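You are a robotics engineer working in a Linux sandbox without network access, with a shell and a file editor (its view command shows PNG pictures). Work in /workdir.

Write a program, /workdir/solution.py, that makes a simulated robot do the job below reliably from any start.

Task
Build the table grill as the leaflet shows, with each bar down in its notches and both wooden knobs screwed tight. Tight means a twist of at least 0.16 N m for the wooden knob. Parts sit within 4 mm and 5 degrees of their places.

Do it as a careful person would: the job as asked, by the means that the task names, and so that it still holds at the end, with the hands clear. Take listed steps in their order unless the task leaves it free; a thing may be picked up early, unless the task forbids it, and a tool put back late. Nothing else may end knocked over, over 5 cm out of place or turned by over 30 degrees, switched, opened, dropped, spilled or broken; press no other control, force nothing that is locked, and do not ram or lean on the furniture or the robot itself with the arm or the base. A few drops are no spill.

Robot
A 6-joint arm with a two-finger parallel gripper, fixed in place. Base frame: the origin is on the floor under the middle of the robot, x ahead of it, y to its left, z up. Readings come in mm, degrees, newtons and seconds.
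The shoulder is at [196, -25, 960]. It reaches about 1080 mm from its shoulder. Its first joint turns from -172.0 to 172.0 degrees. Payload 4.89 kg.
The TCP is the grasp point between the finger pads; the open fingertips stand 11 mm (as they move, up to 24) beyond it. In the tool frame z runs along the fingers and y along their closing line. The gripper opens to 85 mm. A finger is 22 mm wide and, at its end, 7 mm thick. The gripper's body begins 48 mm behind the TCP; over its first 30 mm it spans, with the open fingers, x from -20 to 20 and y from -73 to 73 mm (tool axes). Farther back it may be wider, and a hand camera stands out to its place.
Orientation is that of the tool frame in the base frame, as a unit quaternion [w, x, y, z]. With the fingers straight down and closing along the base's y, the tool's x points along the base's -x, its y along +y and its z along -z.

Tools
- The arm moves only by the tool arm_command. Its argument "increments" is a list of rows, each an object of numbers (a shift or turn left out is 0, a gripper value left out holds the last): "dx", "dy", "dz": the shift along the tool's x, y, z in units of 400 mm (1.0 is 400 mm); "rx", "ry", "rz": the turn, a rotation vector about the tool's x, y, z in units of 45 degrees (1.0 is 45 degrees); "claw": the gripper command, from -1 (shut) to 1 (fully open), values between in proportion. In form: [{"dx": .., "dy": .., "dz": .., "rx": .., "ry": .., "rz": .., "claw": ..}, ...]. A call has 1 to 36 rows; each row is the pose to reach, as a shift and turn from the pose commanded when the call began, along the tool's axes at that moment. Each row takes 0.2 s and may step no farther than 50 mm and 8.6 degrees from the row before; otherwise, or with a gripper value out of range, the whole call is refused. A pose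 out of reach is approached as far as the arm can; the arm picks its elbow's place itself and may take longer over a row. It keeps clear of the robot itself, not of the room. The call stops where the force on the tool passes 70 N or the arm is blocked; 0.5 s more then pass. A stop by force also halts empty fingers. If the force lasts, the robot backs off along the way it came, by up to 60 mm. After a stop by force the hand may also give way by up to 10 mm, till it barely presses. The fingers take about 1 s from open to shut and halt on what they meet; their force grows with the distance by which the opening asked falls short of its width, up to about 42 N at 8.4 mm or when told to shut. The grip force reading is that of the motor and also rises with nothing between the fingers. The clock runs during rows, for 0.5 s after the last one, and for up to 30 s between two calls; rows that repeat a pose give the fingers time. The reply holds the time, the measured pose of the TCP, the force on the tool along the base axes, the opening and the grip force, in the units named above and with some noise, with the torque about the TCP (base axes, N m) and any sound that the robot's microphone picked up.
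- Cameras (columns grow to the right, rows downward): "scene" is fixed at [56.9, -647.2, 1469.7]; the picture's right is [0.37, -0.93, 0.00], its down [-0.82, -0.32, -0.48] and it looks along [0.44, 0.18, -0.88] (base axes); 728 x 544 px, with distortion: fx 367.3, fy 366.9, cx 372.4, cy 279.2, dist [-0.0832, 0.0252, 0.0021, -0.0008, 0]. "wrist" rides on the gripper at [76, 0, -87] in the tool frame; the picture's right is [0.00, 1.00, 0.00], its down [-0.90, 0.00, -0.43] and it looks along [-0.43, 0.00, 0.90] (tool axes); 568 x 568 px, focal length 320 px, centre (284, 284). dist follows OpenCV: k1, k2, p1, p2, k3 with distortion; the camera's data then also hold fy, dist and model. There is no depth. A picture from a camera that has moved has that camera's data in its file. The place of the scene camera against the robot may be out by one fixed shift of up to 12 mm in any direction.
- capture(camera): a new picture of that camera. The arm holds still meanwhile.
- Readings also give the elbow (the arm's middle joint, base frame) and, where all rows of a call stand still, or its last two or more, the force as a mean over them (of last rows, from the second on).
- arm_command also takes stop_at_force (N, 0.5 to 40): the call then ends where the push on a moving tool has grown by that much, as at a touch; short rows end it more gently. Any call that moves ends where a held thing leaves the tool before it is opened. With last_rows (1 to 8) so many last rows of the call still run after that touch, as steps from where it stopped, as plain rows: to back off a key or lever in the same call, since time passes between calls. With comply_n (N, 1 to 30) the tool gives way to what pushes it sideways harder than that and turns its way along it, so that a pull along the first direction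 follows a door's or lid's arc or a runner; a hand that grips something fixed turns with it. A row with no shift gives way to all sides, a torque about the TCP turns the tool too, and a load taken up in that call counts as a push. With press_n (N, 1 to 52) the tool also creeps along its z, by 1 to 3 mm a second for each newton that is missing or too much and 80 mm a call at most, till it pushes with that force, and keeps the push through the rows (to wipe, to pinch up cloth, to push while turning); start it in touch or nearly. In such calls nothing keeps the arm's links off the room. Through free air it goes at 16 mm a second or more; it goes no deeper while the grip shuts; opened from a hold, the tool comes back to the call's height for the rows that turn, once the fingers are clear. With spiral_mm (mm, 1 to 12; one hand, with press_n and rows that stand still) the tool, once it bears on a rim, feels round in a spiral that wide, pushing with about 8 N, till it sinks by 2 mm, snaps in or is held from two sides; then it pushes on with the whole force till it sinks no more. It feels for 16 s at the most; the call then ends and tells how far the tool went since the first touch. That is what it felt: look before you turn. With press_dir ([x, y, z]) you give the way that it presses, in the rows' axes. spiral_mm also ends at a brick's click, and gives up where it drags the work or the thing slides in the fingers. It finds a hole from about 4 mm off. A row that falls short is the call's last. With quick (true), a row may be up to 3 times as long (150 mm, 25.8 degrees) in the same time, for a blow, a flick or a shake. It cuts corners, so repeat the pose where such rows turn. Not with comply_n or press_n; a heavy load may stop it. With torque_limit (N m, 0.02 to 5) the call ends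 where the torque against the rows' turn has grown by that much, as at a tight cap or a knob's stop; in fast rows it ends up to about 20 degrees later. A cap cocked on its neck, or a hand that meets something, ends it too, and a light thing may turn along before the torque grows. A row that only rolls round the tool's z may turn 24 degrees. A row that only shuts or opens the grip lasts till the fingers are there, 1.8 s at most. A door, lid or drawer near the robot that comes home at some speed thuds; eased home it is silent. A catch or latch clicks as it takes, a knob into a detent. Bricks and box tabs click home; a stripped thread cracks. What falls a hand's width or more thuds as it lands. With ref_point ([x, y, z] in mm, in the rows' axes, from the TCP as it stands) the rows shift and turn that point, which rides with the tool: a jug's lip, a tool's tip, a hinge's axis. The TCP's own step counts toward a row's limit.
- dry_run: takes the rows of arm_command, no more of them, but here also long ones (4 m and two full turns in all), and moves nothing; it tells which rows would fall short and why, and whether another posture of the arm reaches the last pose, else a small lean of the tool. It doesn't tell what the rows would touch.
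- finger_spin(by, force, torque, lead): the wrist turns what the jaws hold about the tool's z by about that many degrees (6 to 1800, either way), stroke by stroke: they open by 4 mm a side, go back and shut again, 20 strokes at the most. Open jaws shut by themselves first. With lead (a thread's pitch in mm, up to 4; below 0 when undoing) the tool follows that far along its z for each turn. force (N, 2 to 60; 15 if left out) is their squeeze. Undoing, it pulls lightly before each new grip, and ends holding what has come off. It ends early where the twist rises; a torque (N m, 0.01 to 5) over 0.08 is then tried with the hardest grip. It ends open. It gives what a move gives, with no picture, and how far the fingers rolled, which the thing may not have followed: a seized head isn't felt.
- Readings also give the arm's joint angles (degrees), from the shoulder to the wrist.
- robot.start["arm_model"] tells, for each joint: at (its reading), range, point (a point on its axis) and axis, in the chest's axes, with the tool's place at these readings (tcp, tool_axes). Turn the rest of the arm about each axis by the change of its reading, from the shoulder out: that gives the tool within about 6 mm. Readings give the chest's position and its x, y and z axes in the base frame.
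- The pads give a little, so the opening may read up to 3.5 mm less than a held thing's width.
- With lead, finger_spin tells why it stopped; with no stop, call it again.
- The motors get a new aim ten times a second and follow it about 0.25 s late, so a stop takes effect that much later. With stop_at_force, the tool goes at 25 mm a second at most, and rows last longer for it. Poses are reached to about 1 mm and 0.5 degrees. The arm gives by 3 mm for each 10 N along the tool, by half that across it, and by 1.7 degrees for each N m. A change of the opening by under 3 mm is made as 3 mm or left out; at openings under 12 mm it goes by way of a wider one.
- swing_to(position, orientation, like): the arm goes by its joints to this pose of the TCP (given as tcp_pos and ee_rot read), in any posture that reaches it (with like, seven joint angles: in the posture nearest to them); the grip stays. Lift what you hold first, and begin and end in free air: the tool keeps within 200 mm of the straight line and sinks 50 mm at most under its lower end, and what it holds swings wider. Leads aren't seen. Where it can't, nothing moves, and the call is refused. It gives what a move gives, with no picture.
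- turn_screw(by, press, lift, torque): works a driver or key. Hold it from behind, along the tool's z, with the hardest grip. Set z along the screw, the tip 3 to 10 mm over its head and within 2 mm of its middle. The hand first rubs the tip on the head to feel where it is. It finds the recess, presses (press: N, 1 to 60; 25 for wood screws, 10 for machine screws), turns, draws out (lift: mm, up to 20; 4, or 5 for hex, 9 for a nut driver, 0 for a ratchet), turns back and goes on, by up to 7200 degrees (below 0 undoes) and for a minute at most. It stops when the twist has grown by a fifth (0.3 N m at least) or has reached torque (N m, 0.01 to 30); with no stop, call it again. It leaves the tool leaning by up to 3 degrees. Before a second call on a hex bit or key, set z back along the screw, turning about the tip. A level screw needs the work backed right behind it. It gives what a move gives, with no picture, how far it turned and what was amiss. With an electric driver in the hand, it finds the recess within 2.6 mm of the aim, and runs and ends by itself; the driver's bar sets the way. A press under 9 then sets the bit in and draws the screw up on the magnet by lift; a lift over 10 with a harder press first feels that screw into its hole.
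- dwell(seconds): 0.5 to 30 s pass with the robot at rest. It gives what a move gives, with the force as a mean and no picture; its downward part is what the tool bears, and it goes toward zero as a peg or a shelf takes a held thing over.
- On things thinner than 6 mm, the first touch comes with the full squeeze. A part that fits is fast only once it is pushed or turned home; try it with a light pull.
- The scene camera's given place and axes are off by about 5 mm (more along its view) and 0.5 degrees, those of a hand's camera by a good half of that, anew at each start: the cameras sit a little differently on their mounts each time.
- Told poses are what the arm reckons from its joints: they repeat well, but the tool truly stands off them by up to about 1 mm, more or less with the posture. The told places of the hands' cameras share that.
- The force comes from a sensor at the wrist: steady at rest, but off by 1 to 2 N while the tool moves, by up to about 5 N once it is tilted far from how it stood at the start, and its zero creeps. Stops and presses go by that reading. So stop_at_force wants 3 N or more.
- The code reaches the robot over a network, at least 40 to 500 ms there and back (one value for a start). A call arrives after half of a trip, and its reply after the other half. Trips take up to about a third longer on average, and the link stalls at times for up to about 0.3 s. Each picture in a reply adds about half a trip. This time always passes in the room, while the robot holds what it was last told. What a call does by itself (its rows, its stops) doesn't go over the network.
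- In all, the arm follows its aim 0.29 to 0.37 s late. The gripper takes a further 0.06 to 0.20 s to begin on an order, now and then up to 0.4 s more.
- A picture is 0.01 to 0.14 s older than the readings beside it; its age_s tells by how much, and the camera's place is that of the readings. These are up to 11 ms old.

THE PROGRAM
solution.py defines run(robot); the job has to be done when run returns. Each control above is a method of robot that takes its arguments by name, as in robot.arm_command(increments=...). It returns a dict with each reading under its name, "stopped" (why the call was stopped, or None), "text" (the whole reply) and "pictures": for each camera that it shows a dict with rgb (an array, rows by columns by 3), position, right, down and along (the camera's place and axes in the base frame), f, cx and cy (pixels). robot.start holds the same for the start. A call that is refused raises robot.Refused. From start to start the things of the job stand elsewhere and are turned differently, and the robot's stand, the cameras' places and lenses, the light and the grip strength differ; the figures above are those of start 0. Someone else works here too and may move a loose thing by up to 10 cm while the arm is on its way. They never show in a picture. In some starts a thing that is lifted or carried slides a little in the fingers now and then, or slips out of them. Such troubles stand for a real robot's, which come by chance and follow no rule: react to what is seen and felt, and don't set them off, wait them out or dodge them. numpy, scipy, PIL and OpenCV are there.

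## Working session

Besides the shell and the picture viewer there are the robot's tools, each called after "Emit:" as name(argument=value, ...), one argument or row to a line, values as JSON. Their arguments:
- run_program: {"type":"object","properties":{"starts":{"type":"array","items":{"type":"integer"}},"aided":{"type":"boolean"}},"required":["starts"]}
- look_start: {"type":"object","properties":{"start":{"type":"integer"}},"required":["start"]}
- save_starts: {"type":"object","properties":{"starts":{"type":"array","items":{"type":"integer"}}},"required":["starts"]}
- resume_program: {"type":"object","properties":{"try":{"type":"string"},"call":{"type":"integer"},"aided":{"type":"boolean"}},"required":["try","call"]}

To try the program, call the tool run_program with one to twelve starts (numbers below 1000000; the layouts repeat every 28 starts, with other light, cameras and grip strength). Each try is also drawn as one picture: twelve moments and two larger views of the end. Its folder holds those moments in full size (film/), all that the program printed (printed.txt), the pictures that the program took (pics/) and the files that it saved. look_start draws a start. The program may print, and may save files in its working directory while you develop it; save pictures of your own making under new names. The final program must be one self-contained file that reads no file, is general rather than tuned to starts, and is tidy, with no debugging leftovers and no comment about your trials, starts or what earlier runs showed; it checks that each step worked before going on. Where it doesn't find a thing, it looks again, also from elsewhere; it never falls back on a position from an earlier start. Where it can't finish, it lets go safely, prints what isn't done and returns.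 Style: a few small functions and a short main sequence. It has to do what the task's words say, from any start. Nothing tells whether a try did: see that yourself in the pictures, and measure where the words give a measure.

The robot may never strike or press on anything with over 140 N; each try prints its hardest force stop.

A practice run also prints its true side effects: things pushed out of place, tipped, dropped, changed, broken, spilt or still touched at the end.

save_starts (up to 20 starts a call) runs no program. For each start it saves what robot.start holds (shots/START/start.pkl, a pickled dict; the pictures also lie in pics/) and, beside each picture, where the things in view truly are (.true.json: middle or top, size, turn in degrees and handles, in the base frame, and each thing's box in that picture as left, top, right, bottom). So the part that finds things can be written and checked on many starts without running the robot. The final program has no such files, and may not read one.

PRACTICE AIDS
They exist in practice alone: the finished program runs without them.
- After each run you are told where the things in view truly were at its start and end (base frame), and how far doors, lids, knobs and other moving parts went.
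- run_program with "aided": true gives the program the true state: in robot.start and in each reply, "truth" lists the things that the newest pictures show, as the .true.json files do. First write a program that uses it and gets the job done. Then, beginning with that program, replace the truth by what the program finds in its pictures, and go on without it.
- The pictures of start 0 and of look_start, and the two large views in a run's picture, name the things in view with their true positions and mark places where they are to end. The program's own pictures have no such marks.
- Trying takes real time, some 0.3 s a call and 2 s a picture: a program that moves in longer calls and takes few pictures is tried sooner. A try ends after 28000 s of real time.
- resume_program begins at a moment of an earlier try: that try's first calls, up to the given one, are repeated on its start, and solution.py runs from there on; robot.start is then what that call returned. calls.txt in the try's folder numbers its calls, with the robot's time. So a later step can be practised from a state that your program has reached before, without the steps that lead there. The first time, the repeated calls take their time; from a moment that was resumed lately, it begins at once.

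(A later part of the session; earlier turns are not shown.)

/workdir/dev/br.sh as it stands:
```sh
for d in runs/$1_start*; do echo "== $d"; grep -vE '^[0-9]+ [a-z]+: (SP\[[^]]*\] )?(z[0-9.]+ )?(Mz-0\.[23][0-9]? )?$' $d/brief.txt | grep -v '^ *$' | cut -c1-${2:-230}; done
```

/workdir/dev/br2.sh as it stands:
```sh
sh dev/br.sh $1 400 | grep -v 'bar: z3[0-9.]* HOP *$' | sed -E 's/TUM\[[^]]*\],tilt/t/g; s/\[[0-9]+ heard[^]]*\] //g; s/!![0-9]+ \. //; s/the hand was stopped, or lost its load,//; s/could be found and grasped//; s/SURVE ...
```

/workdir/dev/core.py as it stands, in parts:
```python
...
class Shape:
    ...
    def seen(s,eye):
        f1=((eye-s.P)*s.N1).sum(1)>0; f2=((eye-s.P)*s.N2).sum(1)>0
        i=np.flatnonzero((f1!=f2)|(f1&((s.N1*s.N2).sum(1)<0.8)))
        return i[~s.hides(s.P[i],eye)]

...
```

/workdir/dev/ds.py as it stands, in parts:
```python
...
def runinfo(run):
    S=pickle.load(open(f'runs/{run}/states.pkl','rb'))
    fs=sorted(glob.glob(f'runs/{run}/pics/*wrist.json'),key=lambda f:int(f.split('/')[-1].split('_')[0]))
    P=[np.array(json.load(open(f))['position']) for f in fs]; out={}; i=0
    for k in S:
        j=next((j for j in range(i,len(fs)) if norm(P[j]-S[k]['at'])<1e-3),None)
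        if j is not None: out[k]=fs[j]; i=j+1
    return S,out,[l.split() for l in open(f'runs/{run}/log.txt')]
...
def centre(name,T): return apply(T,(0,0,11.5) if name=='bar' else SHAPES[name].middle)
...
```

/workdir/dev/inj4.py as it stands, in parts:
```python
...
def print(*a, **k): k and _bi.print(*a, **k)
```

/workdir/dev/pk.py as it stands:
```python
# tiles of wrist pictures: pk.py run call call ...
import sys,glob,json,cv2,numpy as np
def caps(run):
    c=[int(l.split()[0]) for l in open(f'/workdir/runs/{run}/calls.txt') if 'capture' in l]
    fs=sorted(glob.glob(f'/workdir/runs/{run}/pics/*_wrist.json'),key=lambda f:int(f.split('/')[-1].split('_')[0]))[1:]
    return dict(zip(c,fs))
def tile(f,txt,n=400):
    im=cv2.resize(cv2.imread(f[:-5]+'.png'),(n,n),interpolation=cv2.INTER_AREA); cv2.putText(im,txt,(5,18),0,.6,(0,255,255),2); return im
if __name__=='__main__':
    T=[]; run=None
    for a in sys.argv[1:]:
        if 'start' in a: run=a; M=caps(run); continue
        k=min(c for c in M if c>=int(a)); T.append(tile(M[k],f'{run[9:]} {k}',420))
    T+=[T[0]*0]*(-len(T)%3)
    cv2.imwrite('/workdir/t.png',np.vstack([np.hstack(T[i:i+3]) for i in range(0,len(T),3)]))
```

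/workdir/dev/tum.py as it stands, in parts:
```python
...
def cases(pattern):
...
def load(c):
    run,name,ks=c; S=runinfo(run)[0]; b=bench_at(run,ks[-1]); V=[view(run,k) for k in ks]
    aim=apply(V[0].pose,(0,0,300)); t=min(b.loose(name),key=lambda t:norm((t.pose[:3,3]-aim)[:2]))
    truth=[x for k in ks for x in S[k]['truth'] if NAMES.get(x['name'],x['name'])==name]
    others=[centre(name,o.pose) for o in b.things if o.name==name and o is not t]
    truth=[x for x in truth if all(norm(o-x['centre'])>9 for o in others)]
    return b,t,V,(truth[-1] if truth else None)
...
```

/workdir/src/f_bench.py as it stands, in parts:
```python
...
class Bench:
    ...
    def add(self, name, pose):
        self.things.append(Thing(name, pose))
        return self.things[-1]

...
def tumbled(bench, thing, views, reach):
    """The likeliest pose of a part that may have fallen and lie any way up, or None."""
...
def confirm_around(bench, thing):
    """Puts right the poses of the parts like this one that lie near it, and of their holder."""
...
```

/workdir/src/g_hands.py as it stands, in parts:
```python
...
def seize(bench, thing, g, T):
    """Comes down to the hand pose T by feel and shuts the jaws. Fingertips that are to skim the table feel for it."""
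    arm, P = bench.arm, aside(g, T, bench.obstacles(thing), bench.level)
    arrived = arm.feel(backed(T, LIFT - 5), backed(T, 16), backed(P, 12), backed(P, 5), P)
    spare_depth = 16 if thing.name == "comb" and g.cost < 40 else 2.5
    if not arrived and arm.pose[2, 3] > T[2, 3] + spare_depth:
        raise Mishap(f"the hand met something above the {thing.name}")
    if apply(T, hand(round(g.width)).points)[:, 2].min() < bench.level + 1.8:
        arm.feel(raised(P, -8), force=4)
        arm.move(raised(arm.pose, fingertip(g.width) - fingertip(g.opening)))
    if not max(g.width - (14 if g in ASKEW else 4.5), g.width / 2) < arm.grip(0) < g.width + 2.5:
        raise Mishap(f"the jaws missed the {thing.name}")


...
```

Emit:
run_program(
  starts=[12,17,1,2,3,5,7,8,9,11],
  aided=true,
)

```text
start 12: the program ran to its end; ended at 284 s after 90 calls; force stops 0; side effects: none; picture: runs/069_start12/film.png
truly, at the start (base frame, mm): grill firebox middle [715.0, 209.0, 793.0], turned -87.0 degrees; ash pan middle [603.0, 598.0, 759.0], turned 102.0 degrees; coal grate middle [864.0, 537.0, 760.0], turned 157.0 degrees; notched comb middle [522.0, 154.0, 781.0], turned -87.0 degrees; notched comb middle [560.0, 155.0, 781.0], turned -87.0 degrees; grill bar middle [840.0, -72.0, 791.0], turned -94.0 degrees; grill bar middle [837.0, -110.0, 791.0], turned -94.0 degrees; grill bar middle [834.0, -148.0, 791.0], turned -94.0 degrees; grill bar middle [831.0, -186.0, 791.0], turned -94.0 degrees; grill bar middle [829.0, -224.0, 791.0], turned -94.0 degrees; grill bar middle [826.0, -262.0, 791.0], turned -94.0 degrees; drip cup middle [863.0, 119.0, 765.0], turned 139.0 degrees; fat gutter middle [527.0, -126.0, 759.0], turned -83.0 degrees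; wooden knob middle [683.0, -105.0, 766.0], turned -37.0 degrees; wooden knob middle [654.0, -226.0, 766.0], turned -126.0 degrees; comb stand middle [541.0, 154.0, 758.0], turned -87.0 degrees
truly, at the end (base frame, mm): grill firebox middle [715.0, 209.0, 793.0], turned -87.0 degrees; ash pan middle [603.0, 598.0, 759.0], turned 102.0 degrees; coal grate middle [864.0, 537.0, 760.0], turned 157.0 degrees; notched comb middle [690.0, 208.0, 834.0], turned 93.0 degrees; notched comb middle [790.0, 213.0, 839.0], turned 93.0 degrees; grill bar middle [840.0, -72.0, 791.0], turned -94.0 degrees; grill bar middle [837.0, -110.0, 791.0], turned -94.0 degrees; grill bar middle [834.0, -148.0, 791.0], turned -94.0 degrees; drip cup middle [863.0, 119.0, 765.0], turned 139.0 degrees; fat gutter middle [527.0, -126.0, 759.0], turned -83.0 degrees; wooden knob middle [683.0, -105.0, 766.0], turned -37.0 degrees; wooden knob middle [654.0, -226.0, 766.0], turned -126.0 degrees; comb stand middle [541.0, 154.0, 758.0], turned -87.0 degrees; leaflet middle [1026.0, 178.0, 883.0], turned -90.0 degrees; bar rack middle [833.0, -167.0, 775.0], turned -94.0 degrees

start 17: the program ran to its end; ended at 280 s after 86 calls; force stops 0; side effects: none; picture: runs/069_start17/film.png
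truly, at the start (base frame, mm): grill firebox middle [883.0, 119.0, 793.0], turned -96.0 degrees; ash pan middle [738.0, 426.0, 759.0], turned -81.0 degrees; coal grate middle [996.0, 457.0, 760.0], turned -72.0 degrees; notched comb middle [689.0, 87.0, 781.0], turned -92.0 degrees; notched comb middle [727.0, 86.0, 781.0], turned -92.0 degrees; grill bar middle [927.0, -121.0, 791.0], turned -85.0 degrees; grill bar middle [930.0, -159.0, 791.0], turned -85.0 degrees; grill bar middle [933.0, -197.0, 791.0], turned -85.0 degrees; grill bar middle [936.0, -235.0, 791.0], turned -85.0 degrees; grill bar middle [939.0, -273.0, 791.0], turned -85.0 degrees; grill bar middle [943.0, -311.0, 791.0], turned -85.0 degrees; drip cup middle [791.0, -148.0, 765.0], turned -78.0 degrees; fat gutter middle [667.0, -181.0, 759.0], turned 79.0 degrees; wooden knob middle [752.0, -239.0, 766.0], turned -160.0 degrees; wooden knob middle [739.0, -373.0, 766.0], turned 55.0 degrees; comb stand middle [708.0, 87.0, 758.0], turned -92.0 degrees
truly, at the end (base frame, mm): grill firebox middle [877.0, 117.0, 793.0], turned -98.0 degrees; ash pan middle [738.0, 426.0, 759.0], turned -81.0 degrees; coal grate middle [996.0, 457.0, 760.0], turned -72.0 degrees; notched comb middle [951.0, 107.0, 839.0], turned 82.0 degrees; notched comb middle [851.0, 121.0, 834.0], turned 82.0 degrees; grill bar middle [927.0, -121.0, 791.0], turned -85.0 degrees; grill bar middle [930.0, -159.0, 791.0], turned -85.0 degrees; grill bar middle [933.0, -197.0, 791.0], turned -85.0 degrees; grill bar middle [936.0, -235.0, 791.0], turned -85.0 degrees; grill bar middle [939.0, -273.0, 791.0], turned -85.0 degrees; grill bar middle [943.0, -311.0, 791.0], turned -85.0 degrees; drip cup middle [791.0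, -148.0, 765.0], turned -78.0 degrees; fat gutter middle [667.0, -181.0, 759.0], turned 79.0 degrees; wooden knob middle [752.0, -239.0, 766.0], turned -160.0 degrees; wooden knob middle [739.0, -373.0, 766.0], turned 55.0 degrees; comb stand middle [708.0, 87.0, 758.0], turned -93.0 degrees

start 1: the program ran to its end; ended at 346 s after 104 calls; force stops 0; side effects: none; picture: runs/069_start1/film.png
truly, at the start (base frame, mm): grill firebox middle [877.0, 42.0, 793.0], turned 84.0 degrees; ash pan middle [736.0, 490.0, 759.0], turned 63.0 degrees; coal grate middle [1000.0, 471.0, 760.0], turned -143.0 degrees; notched comb middle [652.0, 114.0, 781.0], turned -88.0 degrees; notched comb middle [690.0, 115.0, 781.0], turned -88.0 degrees; grill bar middle [880.0, -195.0, 791.0], turned -93.0 degrees; grill bar middle [878.0, -233.0, 791.0], turned -93.0 degrees; grill bar middle [876.0, -271.0, 791.0], turned -93.0 degrees; grill bar middle [874.0, -309.0, 791.0], turned -93.0 degrees; grill bar middle [872.0, -347.0, 791.0], turned -93.0 degrees; grill bar middle [870.0, -385.0, 791.0], turned -93.0 degrees; drip cup middle [741.0, -229.0, 765.0], turned -104.0 degrees; fat gutter middle [659.0, -217.0, 759.0], turned 88.0 degrees; wooden knob middle [796.0, -458.0, 766.0], turned -7.0 degrees; wooden knob middle [713.0, -394.0, 766.0], turned -172.0 degrees; comb stand middle [671.0, 114.0, 758.0], turned -88.0 degrees
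truly, at the end (base frame, mm): grill firebox middle [878.0, 43.0, 793.0], turned 84.0 degrees; ash pan middle [736.0, 490.0, 759.0], turned 63.0 degrees; coal grate middle [1000.0, 471.0, 760.0], turned -143.0 degrees; notched comb middle [804.0, 52.0, 839.0], turned -96.0 degrees; notched comb middle [903.0, 40.0, 834.0], turned 84.0 degrees; grill bar middle [880.0, -195.0, 791.0], turned -93.0 degrees; grill bar middle [878.0, -233.0, 791.0], turned -93.0 degrees; grill bar middle [876.0, -271.0, 791.0], turned -93.0 degrees; grill bar middle [874.0, -309.0, 791.0], turned -93.0 degrees; grill bar middle [872.0, -347.0, 791.0], turned -93.0 degrees; grill bar middle [870.0, -385.0, 791.0], turned -93.0 degrees; drip cup middle [741.0, -229.0, 765.0], turned -104.0 degrees; fat gutter middle [659.0, -217.0, 759.0], turned 88.0 degrees; wooden knob middle [796.0, -458.0, 766.0], turned -7.0 degrees; wooden knob middle [713.0, -394.0, 766.0], turned -172.0 degrees; comb stand middle [670.0, 114.0, 758.0], turned -88.0 degrees

start 2: the program ran to its end; ended at 1186 s after 285 calls; force stops 0; side effects: none; picture: runs/069_start2/film.png
truly, at the start (base frame, mm): grill firebox middle [880.0, 50.0, 793.0], turned -90.0 degrees; ash pan middle [772.0, 366.0, 759.0], turned 90.0 degrees; coal grate middle [995.0, 420.0, 760.0], turned -14.0 degrees; notched comb middle [685.0, 45.0, 781.0], turned -94.0 degrees; notched comb middle [723.0, 43.0, 781.0], turned -94.0 degrees; grill bar middle [931.0, -174.0, 791.0], turned -94.0 degrees; grill bar middle [928.0, -212.0, 791.0], turned -94.0 degrees; grill bar middle [926.0, -250.0, 791.0], turned -94.0 degrees; grill bar middle [924.0, -288.0, 791.0], turned -94.0 degrees; grill bar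 middle [921.0, -326.0, 791.0], turned -94.0 degrees; grill bar middle [919.0, -363.0, 791.0], turned -94.0 degrees; drip cup middle [762.0, -178.0, 765.0], turned 147.0 degrees; fat gutter middle [669.0, -231.0, 759.0], turned -87.0 degrees; wooden knob middle [780.0, -328.0, 766.0], turned 27.0 degrees; wooden knob middle [804.0, -458.0, 766.0], turned -60.0 degrees
truly, at the end (base frame, mm): grill firebox middle [880.0, 50.0, 793.0], turned -90.0 degrees; ash pan middle [772.0, 366.0, 759.0], turned 90.0 degrees; coal grate middle [995.0, 420.0, 760.0], turned -14.0 degrees; notched comb middle [855.0, 50.0, 834.0], turned -90.0 degrees; notched comb middle [733.0, 46.0, 763.0], turned -92.0 degrees; grill bar middle [931.0, -174.0, 791.0], turned -94.0 degrees; grill bar middle [928.0, -212.0, 791.0], turned -94.0 degrees; grill bar middle [926.0, -250.0, 791.0], turned -94.0 degrees; grill bar middle [924.0, -288.0, 791.0], turned -94.0 degrees; grill bar middle [921.0, -326.0, 791.0], turned -94.0 degrees; grill bar middle [919.0, -363.0, 791.0], turned -94.0 degrees; drip cup middle [762.0, -178.0, 765.0], turned 147.0 degrees; fat gutter middle [669.0, -231.0, 759.0], turned -87.0 degrees; wooden knob middle [780.0, -328.0, 766.0], turned 27.0 degrees; wooden knob middle [804.0, -458.0, 766.0], turned -60.0 degrees; comb stand middle [690.0, 46.0, 758.0], turned -92.0 degrees

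start 3: the program ran to its end; ended at 260 s after 83 calls; force stops 0; side effects: none; picture: runs/069_start3/film.png
truly, at the start (base frame, mm): grill firebox middle [859.0, 146.0, 793.0], turned -85.0 degrees; ash pan middle [721.0, 452.0, 759.0], turned -89.0 degrees; coal grate middle [902.0, 507.0, 760.0], turned -91.0 degrees; notched comb middle [621.0, 182.0, 781.0], turned -89.0 degrees; notched comb middle [659.0, 183.0, 781.0], turned -89.0 degrees; grill bar middle [856.0, -82.0, 791.0], turned -89.0 degrees; grill bar middle [857.0, -120.0, 791.0], turned -89.0 degrees; grill bar middle [858.0, -158.0, 791.0], turned -89.0 degrees; grill bar middle [859.0, -196.0, 791.0], turned -89.0 degrees; grill bar middle [860.0, -234.0, 791.0], turned -89.0 degrees; grill bar middle [861.0, -272.0, 791.0], turned -89.0 degrees; drip cup middle [812.0, -364.0, 765.0], turned 44.0 degrees; fat gutter middle [639.0, -153.0, 759.0], turned -96.0 degrees; wooden knob middle [727.0, -326.0, 766.0], turned -14.0 degrees; wooden knob middle [708.0, -98.0, 766.0], turned 115.0 degrees
truly, at the end (base frame, mm): grill firebox middle [859.0, 146.0, 793.0], turned -85.0 degrees; ash pan middle [721.0, 452.0, 759.0], turned -89.0 degrees; coal grate middle [902.0, 507.0, 760.0], turned -91.0 degrees; notched comb middle [933.0, 152.0, 839.0], turned 95.0 degrees; notched comb middle [834.0, 143.0, 834.0], turned 95.0 degrees; grill bar middle [856.0, -82.0, 791.0], turned -89.0 degrees; grill bar middle [857.0, -120.0, 791.0], turned -89.0 degrees; grill bar middle [858.0, -158.0, 791.0], turned -89.0 degrees; grill bar middle [859.0, -196.0, 791.0], turned -89.0 degrees; grill bar middle [860.0, -234.0, 791.0], turned -89.0 degrees; grill bar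 middle [861.0, -272.0, 791.0], turned -89.0 degrees; drip cup middle [812.0, -364.0, 765.0], turned 44.0 degrees; fat gutter middle [639.0, -153.0, 759.0], turned -96.0 degrees; wooden knob middle [727.0, -326.0, 766.0], turned -14.0 degrees; wooden knob middle [708.0, -98.0, 766.0], turned 115.0 degrees; comb stand middle [642.0, 182.0, 758.0], turned -89.0 degrees

start 5: the program ran to its end; ended at 275 s after 82 calls; force stops 0; side effects: none; picture: runs/069_start5/film.png
truly, at the start (base frame, mm): grill firebox middle [789.0, 195.0, 793.0], turned -91.0 degrees; ash pan middle [704.0, 575.0, 759.0], turned 78.0 degrees; coal grate middle [896.0, 568.0, 760.0], turned -75.0 degrees; notched comb middle [597.0, 247.0, 781.0], turned -77.0 degrees; notched comb middle [634.0, 255.0, 781.0], turned -77.0 degrees; grill bar middle [908.0, -69.0, 791.0], turned -93.0 degrees; grill bar middle [906.0, -107.0, 791.0], turned -93.0 degrees; grill bar middle [904.0, -145.0, 791.0], turned -93.0 degrees; grill bar middle [902.0, -183.0, 791.0], turned -93.0 degrees; grill bar middle [900.0, -221.0, 791.0], turned -93.0 degrees; grill bar middle [899.0, -259.0, 791.0], turned -93.0 degrees; drip cup middle [926.0, 99.0, 765.0], turned 86.0 degrees; fat gutter middle [629.0, -63.0, 759.0], turned -108.0 degrees; wooden knob middle [596.0, -244.0, 766.0], turned 130.0 degrees; wooden knob middle [680.0, -219.0, 766.0], turned 161.0 degrees
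truly, at the end (base frame, mm): grill firebox middle [789.0, 195.0, 793.0], turned -91.0 degrees; ash pan middle [704.0, 575.0, 759.0], turned 78.0 degrees; coal grate middle [896.0, 568.0, 760.0], turned -75.0 degrees; notched comb middle [864.0, 193.0, 839.0], turned 89.0 degrees; notched comb middle [763.0, 195.0, 834.0], turned 89.0 degrees; grill bar middle [908.0, -69.0, 791.0], turned -93.0 degrees; grill bar middle [906.0, -107.0, 791.0], turned -93.0 degrees; grill bar middle [904.0, -145.0, 791.0], turned -93.0 degrees; grill bar middle [902.0, -183.0, 791.0], turned -93.0 degrees; grill bar middle [900.0, -221.0, 791.0], turned -93.0 degrees; grill bar middle [899.0, -259.0, 791.0], turned -93.0 degrees; drip cup middle [926.0, 99.0, 765.0], turned 86.0 degrees; fat gutter middle [629.0, -63.0, 759.0], turned -108.0 degrees; wooden knob middle [596.0, -244.0, 766.0], turned 130.0 degrees; wooden knob middle [680.0, -219.0, 766.0], turned 161.0 degrees; comb stand middle [615.0, 251.0, 758.0], turned -77.0 degrees

start 7: the program ran to its end; ended at 341 s after 108 calls; force stops 0; side effects: none; picture: runs/069_start7/film.png
truly, at the start (base frame, mm): grill firebox middle [908.0, 142.0, 793.0], turned -90.0 degrees; ash pan middle [724.0, 469.0, 759.0], turned -89.0 degrees; coal grate middle [936.0, 462.0, 760.0], turned -90.0 degrees; notched comb middle [723.0, 153.0, 781.0], turned -90.0 degrees; notched comb middle [761.0, 154.0, 781.0], turned -90.0 degrees; grill bar middle [945.0, -85.0, 791.0], turned -90.0 degrees; grill bar middle [945.0, -123.0, 791.0], turned -90.0 degrees; grill bar middle [945.0, -161.0, 791.0], turned -90.0 degrees; grill bar middle [945.0, -199.0, 791.0], turned -90.0 degrees; grill bar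 middle [945.0, -237.0, 791.0], turned -90.0 degrees; grill bar middle [945.0, -275.0, 791.0], turned -90.0 degrees; drip cup middle [775.0, -80.0, 765.0], turned -85.0 degrees; fat gutter middle [693.0, -169.0, 759.0], turned -90.0 degrees; wooden knob middle [772.0, -235.0, 766.0], turned -2.0 degrees; wooden knob middle [699.0, -13.0, 766.0], turned -67.0 degrees
truly, at the end (base frame, mm): grill firebox middle [908.0, 142.0, 793.0], turned -90.0 degrees; ash pan middle [724.0, 469.0, 759.0], turned -89.0 degrees; coal grate middle [936.0, 462.0, 760.0], turned -90.0 degrees; notched comb middle [883.0, 141.0, 834.0], turned -89.0 degrees; notched comb middle [730.0, 139.0, 772.0], turned -91.0 degrees; grill bar middle [945.0, -85.0, 791.0], turned -90.0 degrees; grill bar middle [945.0, -123.0, 791.0], turned -90.0 degrees; grill bar middle [945.0, -161.0, 791.0], turned -90.0 degrees; grill bar middle [945.0, -199.0, 791.0], turned -90.0 degrees; grill bar middle [945.0, -237.0, 791.0], turned -90.0 degrees; grill bar middle [945.0, -275.0, 791.0], turned -90.0 degrees; drip cup middle [775.0, -80.0, 765.0], turned -85.0 degrees; fat gutter middle [693.0, -169.0, 759.0], turned -90.0 degrees; wooden knob middle [772.0, -235.0, 766.0], turned -2.0 degrees; wooden knob middle [699.0, -13.0, 766.0], turned -67.0 degrees; comb stand middle [744.0, 154.0, 758.0], turned -91.0 degrees

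start 8: the program ran to its end; ended at 244 s after 81 calls; force stops 0; side effects: none; picture: runs/069_start8/film.png
truly, at the start (base frame, mm): grill firebox middle [846.0, 207.0, 793.0], turned -99.0 degrees; ash pan middle [637.0, 521.0, 759.0], turned -96.0 degrees; coal grate middle [800.0, 545.0, 760.0], turned -88.0 degrees; notched comb middle [608.0, 203.0, 781.0], turned -94.0 degrees; notched comb middle [646.0, 201.0, 781.0], turned -94.0 degrees; grill bar middle [877.0, -57.0, 791.0], turned -93.0 degrees; grill bar middle [875.0, -95.0, 791.0], turned -93.0 degrees; grill bar middle [873.0, -133.0, 791.0], turned -93.0 degrees; grill bar middle [871.0, -171.0, 791.0], turned -93.0 degrees; grill bar middle [869.0, -209.0, 791.0], turned -93.0 degrees; grill bar middle [867.0, -247.0, 791.0], turned -93.0 degrees; drip cup middle [667.0, -284.0, 765.0], turned 149.0 degrees; fat gutter middle [595.0, -120.0, 759.0], turned -90.0 degrees; wooden knob middle [640.0, 31.0, 766.0], turned 141.0 degrees; wooden knob middle [712.0, -174.0, 766.0], turned 82.0 degrees
truly, at the end (base frame, mm): grill firebox middle [846.0, 207.0, 793.0], turned -99.0 degrees; ash pan middle [637.0, 521.0, 759.0], turned -96.0 degrees; coal grate middle [800.0, 545.0, 760.0], turned -88.0 degrees; notched comb middle [920.0, 195.0, 839.0], turned -99.0 degrees; notched comb middle [821.0, 212.0, 834.0], turned -100.0 degrees; grill bar middle [877.0, -57.0, 791.0], turned -93.0 degrees; grill bar middle [875.0, -95.0, 791.0], turned -93.0 degrees; grill bar middle [873.0, -133.0, 791.0], turned -93.0 degrees; grill bar middle [871.0, -171.0, 791.0], turned -93.0 degrees; grill bar middle [869.0, -209.0, 791.0], turned -93.0 degrees; grill bar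 middle [867.0, -247.0, 791.0], turned -93.0 degrees; drip cup middle [667.0, -284.0, 765.0], turned 149.0 degrees; fat gutter middle [595.0, -120.0, 759.0], turned -90.0 degrees; wooden knob middle [640.0, 31.0, 766.0], turned 141.0 degrees; wooden knob middle [712.0, -174.0, 766.0], turned 82.0 degrees; comb stand middle [627.0, 202.0, 758.0], turned -93.0 degrees

start 9: the program ran to its end; ended at 257 s after 84 calls; force stops 0; side effects: none; picture: runs/069_start9/film.png
truly, at the start (base frame, mm): grill firebox middle [838.0, 168.0, 793.0], turned -97.0 degrees; ash pan middle [661.0, 493.0, 759.0], turned -86.0 degrees; coal grate middle [893.0, 523.0, 760.0], turned 79.0 degrees; notched comb middle [572.0, 142.0, 781.0], turned -88.0 degrees; notched comb middle [610.0, 143.0, 781.0], turned -88.0 degrees; grill bar middle [822.0, -82.0, 791.0], turned -78.0 degrees; grill bar middle [830.0, -120.0, 791.0], turned -78.0 degrees; grill bar middle [838.0, -157.0, 791.0], turned -78.0 degrees; grill bar middle [846.0, -194.0, 791.0], turned -78.0 degrees; grill bar middle [853.0, -231.0, 791.0], turned -78.0 degrees; grill bar middle [861.0, -268.0, 791.0], turned -78.0 degrees; drip cup middle [661.0, 24.0, 765.0], turned 1.0 degrees; fat gutter middle [586.0, -179.0, 759.0], turned -86.0 degrees; wooden knob middle [682.0, -328.0, 766.0], turned 108.0 degrees; wooden knob middle [802.0, -384.0, 766.0], turned -2.0 degrees
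truly, at the end (base frame, mm): grill firebox middle [838.0, 168.0, 793.0], turned -97.0 degrees; ash pan middle [661.0, 493.0, 759.0], turned -86.0 degrees; coal grate middle [893.0, 523.0, 760.0], turned 79.0 degrees; notched comb middle [912.0, 159.0, 839.0], turned 83.0 degrees; notched comb middle [813.0, 171.0, 834.0], turned 83.0 degrees; grill bar middle [822.0, -82.0, 791.0], turned -78.0 degrees; grill bar middle [830.0, -120.0, 791.0], turned -78.0 degrees; grill bar middle [838.0, -157.0, 791.0], turned -78.0 degrees; grill bar middle [846.0, -194.0, 791.0], turned -78.0 degrees; grill bar middle [853.0, -231.0, 791.0], turned -78.0 degrees; grill bar middle [861.0, -268.0, 791.0], turned -78.0 degrees; drip cup middle [661.0, 24.0, 765.0], turned 1.0 degrees; fat gutter middle [586.0, -179.0, 759.0], turned -86.0 degrees; wooden knob middle [682.0, -328.0, 766.0], turned 108.0 degrees; wooden knob middle [802.0, -384.0, 766.0], turned -2.0 degrees; comb stand middle [591.0, 142.0, 758.0], turned -88.0 degrees

start 11: the program ran to its end; ended at 853 s after 199 calls; force stops 0; side effects: grill comb0 is still touched; grill comb1 is still touched; picture: runs/069_start11/film.png
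truly, at the start (base frame, mm): grill firebox middle [829.0, 157.0, 793.0], turned -89.0 degrees; ash pan middle [698.0, 515.0, 759.0], turned -85.0 degrees; coal grate middle [915.0, 489.0, 760.0], turned 64.0 degrees; notched comb middle [652.0, 55.0, 781.0], turned -79.0 degrees; notched comb middle [689.0, 62.0, 781.0], turned -79.0 degrees; grill bar middle [919.0, -91.0, 791.0], turned -105.0 degrees; grill bar middle [909.0, -128.0, 791.0], turned -105.0 degrees; grill bar middle [898.0, -164.0, 791.0], turned -105.0 degrees; grill bar middle [888.0, -201.0, 791.0], turned -105.0 degrees; grill bar middle [878.0, -237.0, 791.0], turned -105.0 degrees; grill bar middle [868.0, -274.0, 791.0], turned -105.0 degrees; drip cup middle [736.0, -193.0, 765.0], turned 169.0 degrees; fat gutter middle [629.0, -209.0, 759.0], turned 93.0 degrees; wooden knob middle [855.0, -361.0, 766.0], turned -159.0 degrees
truly, at the end (base frame, mm): grill firebox middle [829.0, 157.0, 793.0], turned -89.0 degrees; ash pan middle [698.0, 515.0, 759.0], turned -85.0 degrees; coal grate middle [915.0, 489.0, 760.0], turned 64.0 degrees; notched comb middle [642.0, 53.0, 782.0], turned -78.0 degrees; notched comb middle [664.0, 57.0, 781.0], turned -78.0 degrees; grill bar middle [919.0, -91.0, 791.0], turned -105.0 degrees; grill bar middle [909.0, -128.0, 791.0], turned -105.0 degrees; grill bar middle [898.0, -164.0, 791.0], turned -105.0 degrees; grill bar middle [888.0, -201.0, 791.0], turned -105.0 degrees; grill bar middle [878.0, -237.0, 791.0], turned -105.0 degrees; grill bar middle [868.0, -274.0, 791.0], turned -105.0 degrees; fat gutter middle [629.0, -209.0, 759.0], turned 93.0 degrees; comb stand middle [664.0, 57.0, 758.0], turned -78.0 degrees; bar rack middle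 [893.0, -183.0, 775.0], turned -105.0 degrees
```

```bash
cd /workdir && sh dev/br2.sh 069 | sed 's/the hand met something above the/MET/g' | cut -c1-700; cd dev; tail -25 ../runs/069_start7/log.txt | cut -c1-150
```

```text
/069_start1| |28 comb: DROP39h139 |39 comb: t97/93 DETOUR COST148 SETDOWN z54.9 |60 comb: t90/91 COST90 T(2,0,13;-0) SLID64/79(0,0,8,0,0,0) SP[0.8,0.3,-2.2] z57.1 |END 104 t346 cpu125|
/069_start11| |28 comb: DROP39h139 |39 comb: TUM unseen !!53 the jaws missed the comb |53 comb: TUM unseen t8/8 !!73 the jaws missed the comb |73 comb: t8/9 !!87 the jaws missed the comb |87 comb: t8/8 !!101 the jaws missed the comb |101 comb: t9/9 !!115 the jaws missed the comb |115 comb: t8/8 !!129 the jaws missed the comb |129 comb: t8/8 !!143 the jaws missed the comb |143 comb: t9/9 !!157 the jaws missed the comb |157 comb: t8/8 !!171 the jaws missed the comb |171 comb: t8/8 !!185 the jaws missed the comb |185 comb: t8/8 !!199 the jaws missed the comb GAVEUP |END 199 t853 cpu355|
/069_start12| |28 comb: DROP39h106 |39 comb: TUM unseen z59.3 |65 comb: t7/8 z63.3 |END 90 t284 cpu109|
/069_start17| |28 comb: DROP39h72 |39 comb: t0/1 T(0,1,4;-0) H73/79(0,0,0,0,0,0) SP[-7.2,-1.4,-0.9] z61.5 |END 86 t279 cpu92|
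/069_start2| |28 comb: DROP39h140 |39 comb: TUM unseen !!53 the jaws missed the comb |53 comb: TUM unseen t8/8 !!74 the jaws missed the comb |74 comb: t9/9 !!89 the jaws missed the comb |89 comb: t9/9 !!104 the jaws missed the comb |104 comb: t9/10 !!119 the jaws missed the comb |119 comb: t9/10 !!134 the jaws missed the comb |134 comb: t8/8 !!149 the jaws missed the comb |149 comb: TUM unseen t8/9 !!170 the jaws missed the comb |170 comb: t8/9 !!185 the jaws missed the comb |185 comb: t8/8 !!200 the jaws missed the comb |200 comb: t55/55 DETOUR t8/9 COST100 T(0,-2,3;1) z58.9 |233 comb: t90/91 DETOUR COST100 !!246 the jaws missed the comb |246 comb: t90/89 DETOUR COST119 !!261 the jaws misse
/069_start3| |28 comb: DROP39h106 |39 comb: t0/1 z58.1 |END 83 t259 cpu97|
/069_start5| |28 comb: DROP39h72 |39 comb: t0/1 z58.2 |END 82 t274 cpu101|
/069_start7| |28 comb: DROP39h139 |39 comb: t34/34 DETOUR COST100 z58.9 |65 comb: TUM unseen SEEK TUM TUM !!108 no comb  ABORT |END 108 t340 cpu150|
/069_start8| |28 comb: DROP39h72 |39 comb: t0/1 z58.9 |END 81 t243 cpu97|
/069_start9| |28 comb: DROP39h72 |39 comb: t0/1 z59.0 |END 84 t257 cpu98|
 52  196     arm_co stop_a=5 [713.8 157.1 821.2] F [0.6 0.2 0.4] Mz 0.01 w 13.5 
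 53  198     arm_co [713.8 156.6 821.2] F [-0.2  1.4  1.1] Mz 0.0 w 3.9 
 54  204     arm_co stop_a=10 [689.2 156.7 840.7] F [ 0.9  0.3 -1.9] Mz -0.02 w 3.9 
 55  206 put 
 58  210   in hand true [-1.4  0.2  0.6] 0
 58  210   fit comb 1 0.5 0.80 [-0.   0.1  0.5 -0.2 -0.5 -0.1] hand true[-0.1  1.2 -0.2] tilt0
 58  210   fit comb 1 1.0602445078621403 0.76 [ 0.6  0.1 -1.7 -0.2  3.1 -0.2] hand true[-0.1  3.5  0.6] tilt0
 58  210   fit firebox 1 4 0.82 [-0.2  0.   0.1 -0.  -0.   0. ]  true[-0.4  2.  -0.5] tilt0
 59  217     arm_co stop_a=4 [882.9 141.2 874.8] F [ 1.3 -0.4 -1. ] Mz -0.01 w 3.9 row 25: the force on the tool
 59  217   let go at z 58.9
 60  218     arm_co [882.9 141.3 874.9] F [0.5 0.  0.5] Mz 0.0 w 14.0 
 62  220 inspect comb
 65  227   fit firebox 2 4 0.74 [ 0.1  0.1  0.1 -0.   0.  -0.1]  true[-0.5  1.9 -0.5] tilt0
 65  227   fit comb 2 0.7 0.70 [-0.1 -0.2  0.3 -0.2 -0.2  0.2]  true[ 0.1  1.2 -1.3] tilt0
 65  227   fit comb 2 5 0.70 [-0.1 -0.2  0.3 -0.2 -0.2  0.2]  true[ 0.1  1.3 -1.4] tilt0
 65  227 build_in comb 
 68  232   fit comb 1 10 0.24 [ -3.4 -11.9   0.    0.    0.   -0.6] hand true[-15.8   6.4  -6.4] tilt56
 68  232   fit comb 1 10 0.41 [ -5.7 -11.8   1.    7.9  -0.    0.1] hand true[-15.7   8.7  -7.4] tilt56
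 72  243   fit stand 3 18 0.58 [-0.1 -3.4  0.  -0.   0.  -0.1] hand 
 72  243 tumbled none cpu13
 72  243 sight comb False true[-3.9  2.8 -6.4] tilt56 cpu14
 72  243 seek comb
 90  286 tumbled none cpu22
108  340 tumbled none cpu24
108  340 !! MISHAP build_in no comb could be found and grasped
```

```bash
cd /workdir; sed -n '/^ 39 /,/^ 73 /p' runs/069_start11/log.txt | cut -c1-150; sed -n '/^233 /,$p' runs/069_start2/log.txt | grep -v ' fit ' | cut -c1-150; cd dev; python pk.py 069_start11 46 51 069_start7 68 72 069_start2 236 244
```

```text
 39  121     arm_co [689.4  61.5 944.6] F [-0.1 -0.5 -0.3] Mz 0.0 w 0.0 
 39  121 !! MISHAP take .
 39  121 build_in comb 
 46  138   fit comb 3 12 0.50 [ 0.1  6.  -0.  -0.   0.   0.5] hand true[ 0.8  0.8 -0.3] tilt8
 46  138   fit stand 3 18 0.32 [ 0.4  1.3  0.  -0.   0.   0.5] hand 
 46  138 find_holder [670.7  57.9] cpu1
 46  138 tumbled none cpu16
 46  138 sight comb False true[-20.3  -2.4  -0.3] tilt54 cpu18
 48  159   fit comb 1 10 0.46 [-0.   0.   0.  -0.   0.   0.2] hand true[ 0.8  0.8 -0.3] tilt8
 48  159   fit comb 1 12 0.21 [-11.  -15.6   0.   -0.    0.    2. ] hand true[ -2.9 -10.3  -0.3] tilt54
 48  159   fit comb 1 12 0.29 [  6.4 -16.4   0.2   7.3  -0.    0.7] hand true[-5.3  7.  -0.5] tilt54
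 48  159   fit stand 1 18 0.36 [-0.1 -0.4 -0.  -0.   0.   0.1] hand 
 48  159 sight comb True true[ 0.8  0.8 -0.3] tilt8 cpu0
 48  159   grasp 0 w4 lean 0 slant 0 q6 71
 48  159 take comb  
 51  175   fit comb 1 4 0.58 [-0.5  0.2  0.2  0.  -0.  -0.4]  true[ 1.3  0.5 -0.5] tilt8
 51  175   fit comb 2 4 0.53 [-0.1  0.1  0.1 -0.  -0.  -0.1]  true[ 0.9  0.7 -0.4] tilt8
 52  178     arm_co stop_a=5 [646.2  53.1 817.1] F [ 0.8 -0.6  1. ] Mz -0.01 w 14.7 row 12: the force on the tool
 53  184     arm_co [645.7  52.5 820.1] F [-4.  -0.6  9.2] Mz 0.01 w 6.9 
 53  184 !! MISHAP take the jaws missed the comb
 53  184 build_in comb 
 54  187     arm_co [645.6  52.7 821.4] F [-0.1 -0.3 -0.5] Mz 0.02 w 14.1 
 62  205   fit comb 3 12 0.50 [-0.2  0.4 -0.  -0.   0.   0. ] hand true[ 1.2  1.  -0.3] tilt8
 62  205   fit stand 3 18 0.32 [-0.1  0.3  0.  -0.   0.   0.2] hand 
 62  205 find_holder [670.4  57.7] cpu1
 62  205 tumbled none cpu17
 62  205 sight comb False true[-20.3  -3.4  -0.3] tilt54 cpu18
 68  237   fit comb 3 12 0.18 [ 4.6  3.7 -0.   0.  -0.   0.7] hand true[-24.8   0.5  -0.3] tilt54
 68  237   fit comb 3 12 0.26 [ 2.9  1.3  0.  11.1 -0.   0.7] hand true[-22.   -0.8  -0.4] tilt54
 68  237   fit stand 3 18 0.32 [ 0.  -0.1  0.  -0.  -0.   0. ] hand 
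 68  237 find_holder [670.5  57.7] cpu0
 68  237 tumbled true[-1.5,0.3,-0.5],tilt8/8 cpu16
 68  237 sight comb True true[-1.5  0.3 -0.5] tilt8 cpu17
 68  237   grasp 5 w4 lean 8 slant 8 q6 66
 68  237 take comb  
 71  269   fit comb 1 4 0.85 [-0.   0.3 -0.   0.   0.  -0.1]  true[-1.4 -0.  -0.5] tilt8
 71  269   fit comb 4 4 0.72 [-0.   0.1  0.   0.   0.  -0. ]  true[-1.5  0.2 -0.5] tilt8
 72  272     arm_co stop_a=5 [651.1  15.8 815.3] F [ 0.7 -0.5  1.5] Mz 0.04 w 14.4 row 11: the force on the tool
 73  278     arm_co [651.   15.5 816.7] F [0.5 0.5 4.3] Mz -0.03 w 8.4 
233  979 build_in comb 
240  994 find_holder [708.5  47.2] cpu1
240  994 tumbled true[-2.,0.,-1.7],tilt90/91 cpu23
240  994 sight comb True true[-2.   0.  -1.7] tilt90 cpu24
240  994 detour comb goals 84 found True cpu1
240  994   grasp 114 w51.0 lean 1 slant 1 q6 85
240  994 take comb  
245 1036     arm_co stop_a=5 [698.3  48.3 790.1] F [0.8 0.1 0.1] Mz 0.01 w 61.2 
246 1038     arm_co [697.8  48.2 791.6] F [-0.8 -0.5  3.3] Mz 0.03 w 0.0 
246 1038 !! MISHAP take the jaws missed the comb
246 1038 build_in comb 
247 1040     arm_co [697.5  48.3 792. ] F [-1.3 -0.6  3.7] Mz -0.01 w 7.9 
255 1058 find_holder [706.1  46.5] cpu1
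255 1058 tumbled true[-2.,-0.8,-1.6],tilt90/89 cpu22
255 1058 sight comb True true[-2.  -0.8 -1.6] tilt90 cpu23
255 1058 detour comb goals 84 found True cpu1
255 1058   grasp 118 w51.0 lean 1 slant -1 q6 88
255 1058 take comb  
260 1099     arm_co stop_a=5 [723.9  85.  790.2] F [1.1 0.5 0.4] Mz 0.01 w 61.2 
261 1101     arm_co [726.6  84.6 795.4] F [5.  0.4 9.6] Mz 0.04 w 0.0 
261 1101 !! MISHAP take the jaws missed the comb
261 1101 build_in comb 
262 1103     arm_co [726.5  84.6 795.8] F [0.7 0.3 0.9] Mz 0.02 w 7.9 
270 1121 tumbled true[-1.1,-0.5,-1.9],tilt90/91 cpu24
270 1121 sight comb True true[-1.1 -0.5 -1.9] tilt90 cpu24
270 1121 detour comb goals 84 found True cpu1
270 1121   grasp 116 w51.0 lean 1 slant 1 q6 80
270 1121 take comb  
275 1164     arm_co stop_a=5 [710.5   9.1 789.4] F [0.9 0.8 0.2] Mz 0.01 w 61.2 
276 1165     arm_co [713.4   8.7 797.4] F [-0.5  0.2 11. ] Mz -0.04 w 13.9 row 1: the held thing left th
276 1165 !! MISHAP take the jaws missed the comb
276 1165 build_in comb 
277 1168     arm_co [713.8   8.9 797.4] F [ 1.2  0.  -0.1] Mz -0.01 w 21.1 
285 1186 tumbled true[-1.1,-0.2,-1.4],tilt64/64 cpu19
285 1186 sight comb True true[-1.1 -0.2 -1.4] tilt64 cpu19
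285 1186 detour comb goals 84 found False cpu1
285 1186 !! MISHAP build_in no comb could be found and grasped
```

View /workdir/t.png

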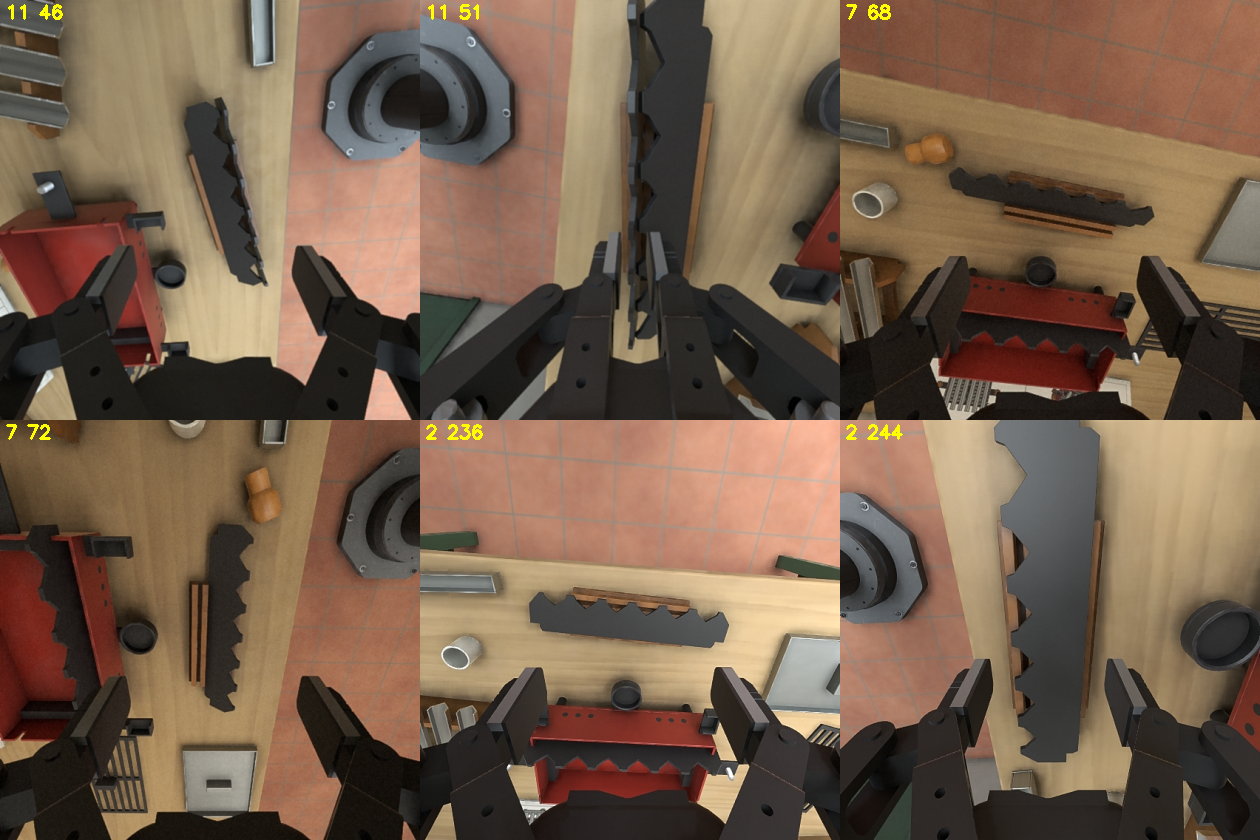

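```bash
cd /workdir; export OMP_NUM_THREADS=1 OPENBLAS_NUM_THREADS=1; ls runs | cut -c1-3 | sort -u | tail -32 | tr '\n' ' '; cat > dev/cb3.py <<'E'
from tum import *
C=[c for c in cases('0[3-6]*_start*') if c[1]=='comb' and len(c[2])==3]
out=[];seen=set()
for c in C:
    try: b,t,V,tr=load(c)
    except Exception as e: continue
    S=runinfo(c[0])[0]; L=[x for x in S[c[2][-1]]['truth'] if x['name']=='notched comb']
    oth=[centre('comb',o.pose) for o in b.things if o.name=='comb' and o is not t]
    if not L: continue
    key=(c[0],tuple(x['tilt'] for x in L),round(centre('comb',t.pose)[0]/8))
    if key in seen: continue
    seen.add(key); out.append(c); print(c[0],c[2][-1],[x['tilt'] for x in L],end=' | ')
pickle.dump(out,open('dev/combcases.pkl','wb')); print(len(out))
E
python dev/cb3.py
```

```text
038 039 040 041 042 043 044 045 046 047 048 049 050 051 052 053 054 055 056 057 058 059 060 061 062 063 064 065 066 067 068 069 Traceback (most recent call last):
  File "/workdir/dev/cb3.py", line 2, in <module>
    C=[c for c in cases('0[3-6]*_start*') if c[1]=='comb' and len(c[2])==3]
                  ~~~~~^^^^^^^^^^^^^^^^^^
  File "/workdir/dev/tum.py", line 7, in cases
    run=d[5:]; S,F,L=runinfo(run); name=None; seen=set()
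                     ~~~~~~~^^^^^
  File "/workdir/dev/ds.py", line 7, in runinfo
    S=pickle.load(open(f'runs/{run}/states.pkl','rb'))
                  ~~~~^^^^^^^^^^^^^^^^^^^^^^^^^^^^^^^
FileNotFoundError: [Errno 2] No such file or directory: 'runs/040_start11/states.pkl'
```

```bash
cd /workdir; export OMP_NUM_THREADS=1 OPENBLAS_NUM_THREADS=1; sed -i "s/        run=d\[5:\]; S,F,L=runinfo(run); name=None/        if not os.path.exists(d+'\/states.pkl'): continue\n        run=d[5:]; S,F,L=runinfo(run); name=None/" dev/tum.py; python dev/cb3.py
```

```text
036_start0 102 [0, 0] | 036_start5 91 [0, 97] | 036_start5 111 [0, 97] | 036_start5 153 [0, 97] | 036_start5 209 [0, 97] | 036_start5 233 [0, 97] | 036_start5 484 [0, 90] | 036_start7 128 [0, 90] | 036_start7 160 [0, 90] | 037_start0 89 [0, 90] | 037_start0 133 [0, 90] | 037_start0 152 [0, 90] | 037_start12 97 [0, 90] | 037_start12 112 [0, 90] | 037_start12 132 [0, 90] | 037_start5 88 [0, 90] | 037_start5 104 [0, 90] | 037_start5 124 [0, 90] | 041_start47 246 [0, 0] | 043_start54 236 [0, 0] | 044_start57 47 [8, 54] | 044_start57 62 [0, 7] | 044_start57 100 [90, 0] | 044_start57 114 [90, 0] | 044_start57 120 [90, 0] | 044_start57 149 [90, 0] | 044_start59 47 [8, 33] | 044_start59 61 [8, 33] | 044_start59 75 [8, 33] | 044_start59 103 [8, 33] | 044_start59 117 [8, 33] | 044_start60 47 [0, 97] | 044_start60 62 [0, 90] | 044_start60 80 [0, 90] | 044_start60 125 [90, 0] | 044_start61 47 [0, 0] | 044_start61 85 [111, 0] | 044_start65 47 [0, 90] | 044_start65 66 [0, 90] | 044_start65 103 [90, 0] | 044_start66 47 [0, 0] | 044_start66 84 [0, 0] | 044_start68 47 [0, 7] | 044_start68 86 [90, 0] | 044_start69 47 [0, 0] | 044_start69 82 [90, 0] | 046_start96 233 [3, 0] | 064_start11 349 [8, 55] | 064_start11 366 [90, 90] | 064_start11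 408 [90, 90] | 064_start5 329 [0, 0] | 064_start5 364 [90, 0] | 064_start5 379 [90, 0] | 064_start5 397 [90, 0] | 065_start13 310 [27, 0] | 065_start13 316 [27, 0] | 065_start13 331 [27, 0] | 065_start13 346 [35, 0] | 065_start13 361 [35, 0] | 065_start13 407 [90, 0] | 065_start13 422 [90, 0] | 065_start13 450 [90, 0] | 065_start19 442 [97, 0] | 065_start19 448 [97, 0] | 065_start19 463 [90, 0] | 065_start19 491 [90, 0] | 065_start19 505 [90, 0] | 065_start19 519 [90, 0] | 065_start19 533 [90, 0] | 065_start19 547 [90, 0] | 065_start19 561 [90, 0] | 065_start25 281 [97, 0] | 065_start25 287 [97, 0] | 065_start25 302 [90, 0] | 065_start25 317 [90, 0] | 065_start25 336 [90, 0] | 066_start21 313 [0, 90] | 066_start21 333 [0, 90] | 066_start21 374 [90, 0] | 066_start21 384 [90, 0] | 066_start21 390 [90, 0] | 067_start10 331 [0, 90] | 067_start10 351 [0, 90] | 067_start10 391 [90, 0] | 067_start10 411 [90, 0] | 067_start13 300 [0, 90] | 067_start13 320 [0, 90] | 067_start13 360 [90, 0] | 067_start13 380 [90, 0] | 067_start19 272 [0, 90] | 067_start19 292 [0, 90] | 067_start19 332 [90, 0] | 067_start19 352 [90, 0] | 067_start6 298 [0, 90] | 067_start6 318 [0, 90] | 067_start6 366 [90, 0] | 067_start6 386 [90, 0] | 068_start0 294 [0, 0] | 068_start12 202 [8, 54] | 068_start12 208 [8, 54] | 068_start12 232 [8, 54] | 068_start17 305 [8, 54] | 068_start17 347 [8, 54] | 068_start17 408 [8, 54] | 068_start17 444 [8, 55] | 068_start20 329 [0, 0] | 068_start20 361 [90, 0] | 068_start27 306 [0, 0] | 068_start4 310 [0, 0] | 069_start1 46 [0, 97] | 069_start1 67 [0, 90] | 069_start11 46 [8, 54] | 069_start11 68 [8, 54] | 069_start11 82 [8, 55] | 069_start11 110 [9, 55] | 069_start12 46 [0, 7] | 069_start12 72 [0, 7] | 069_start17 46 [0, 0] | 069_start2 46 [8, 54] | 069_start2 68 [8, 54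] | 069_start2 83 [9, 55] | 069_start2 128 [9, 55] | 069_start2 143 [8, 54] | 069_start2 179 [8, 55] | 069_start2 209 [8, 55] | 069_start2 215 [8, 55] | 069_start2 240 [0, 90] | 069_start2 255 [0, 90] | 069_start2 270 [0, 90] | 069_start2 285 [0, 64] | 069_start3 46 [0, 0] | 069_start5 46 [0, 0] | 069_start7 46 [7, 34] | 069_start7 72 [0, 56] | 069_start8 46 [0, 0] | 069_start9 46 [0, 0] | 136
```

```bash
cd /workdir; export OMP_NUM_THREADS=1 OPENBLAS_NUM_THREADS=1; cat > dev/cb4.py <<'E'
from tum import *
W='036_start5:91 044_start57:47 044_start57:62 044_start57:100 044_start59:47 044_start60:47 044_start61:85 044_start68:47 064_start11:349 064_start11:366 065_start13:310 065_start13:346 065_start19:442 065_start25:281 068_start12:202 068_start17:305 068_start20:361 069_start1:46 069_start11:46 069_start12:46 069_start2:46 069_start2:240 069_start2:285 069_start7:46 069_start7:72 069_start3:46'.split()
C=[c for c in pickle.load(open('dev/combcases.pkl','rb')) if f'{c[0]}:{c[2][-1]}' in W]
def job(c):
    b,t,V,_=load(c); t.views=V; t.source=t.pose; confirm_around(b,t); t0=time.process_time()
    G=tumbled.__globals__; old=G['evidence']; E=[]
    def ev(T,o): E.append(old(T,o)); return E[-1]
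    G['evidence']=ev; T=tumbled(b,t,V,330); G['evidence']=old; dt=time.process_time()-t0
    L=[x for x in runinfo(c[0])[0][c[2][-1]]['truth'] if x['name']=='notched comb']
    tag=f"{c[0][1:3]}/{c[0][9:]}:{c[2][-1]} {[x['tilt'] for x in L]} E{max(E[-12:]):.0f} "
    if T is None: return 'MISS',tag,dt
    tr=min(L,key=lambda x:norm(np.array(x['centre'])-centre('comb',T)))
    e=norm(np.array(tr['centre'])-centre('comb',T)); a=abs(np.degrees(np.arccos(T[2,2]*.99999))-tr['tilt'])
    return ('ok' if e<4.5 and a<6 else 'near' if e<40 else 'WRONG'),tag+f'e{e:.0f} a{a:.0f}',dt
if __name__=='__main__':
    from multiprocessing import Pool; import collections
    R=Pool(2).map(job,C,1)
    print(' | '.join(k+' '+tag for k,tag,dt in R if k!='ok')); print('ok E:',[r[1].split('E')[1].split()[0] for r in R if r[0]=='ok'])
    print(collections.Counter(r[0] for r in R),'cpu mean %.0f'%(np.mean([r[2] for r in R])))
E
python dev/cb4.py
```

```text
MISS 64/11:366 [90, 90] E40  | MISS 68/17:305 [8, 54] E15  | MISS 69/12:46 [0, 7] E-8  | MISS 69/2:46 [8, 54] E-72  | MISS 69/7:46 [7, 34] E44  | MISS 69/7:72 [0, 56] E18 
ok E: ['229', '99', '212', '125', '97', '241', '272', '216', '66', '297', '333', '255', '261', '76', '395', '247', '74', '220', '260', '156']
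Counter({'ok': 20, 'MISS': 6}) cpu mean 21
```

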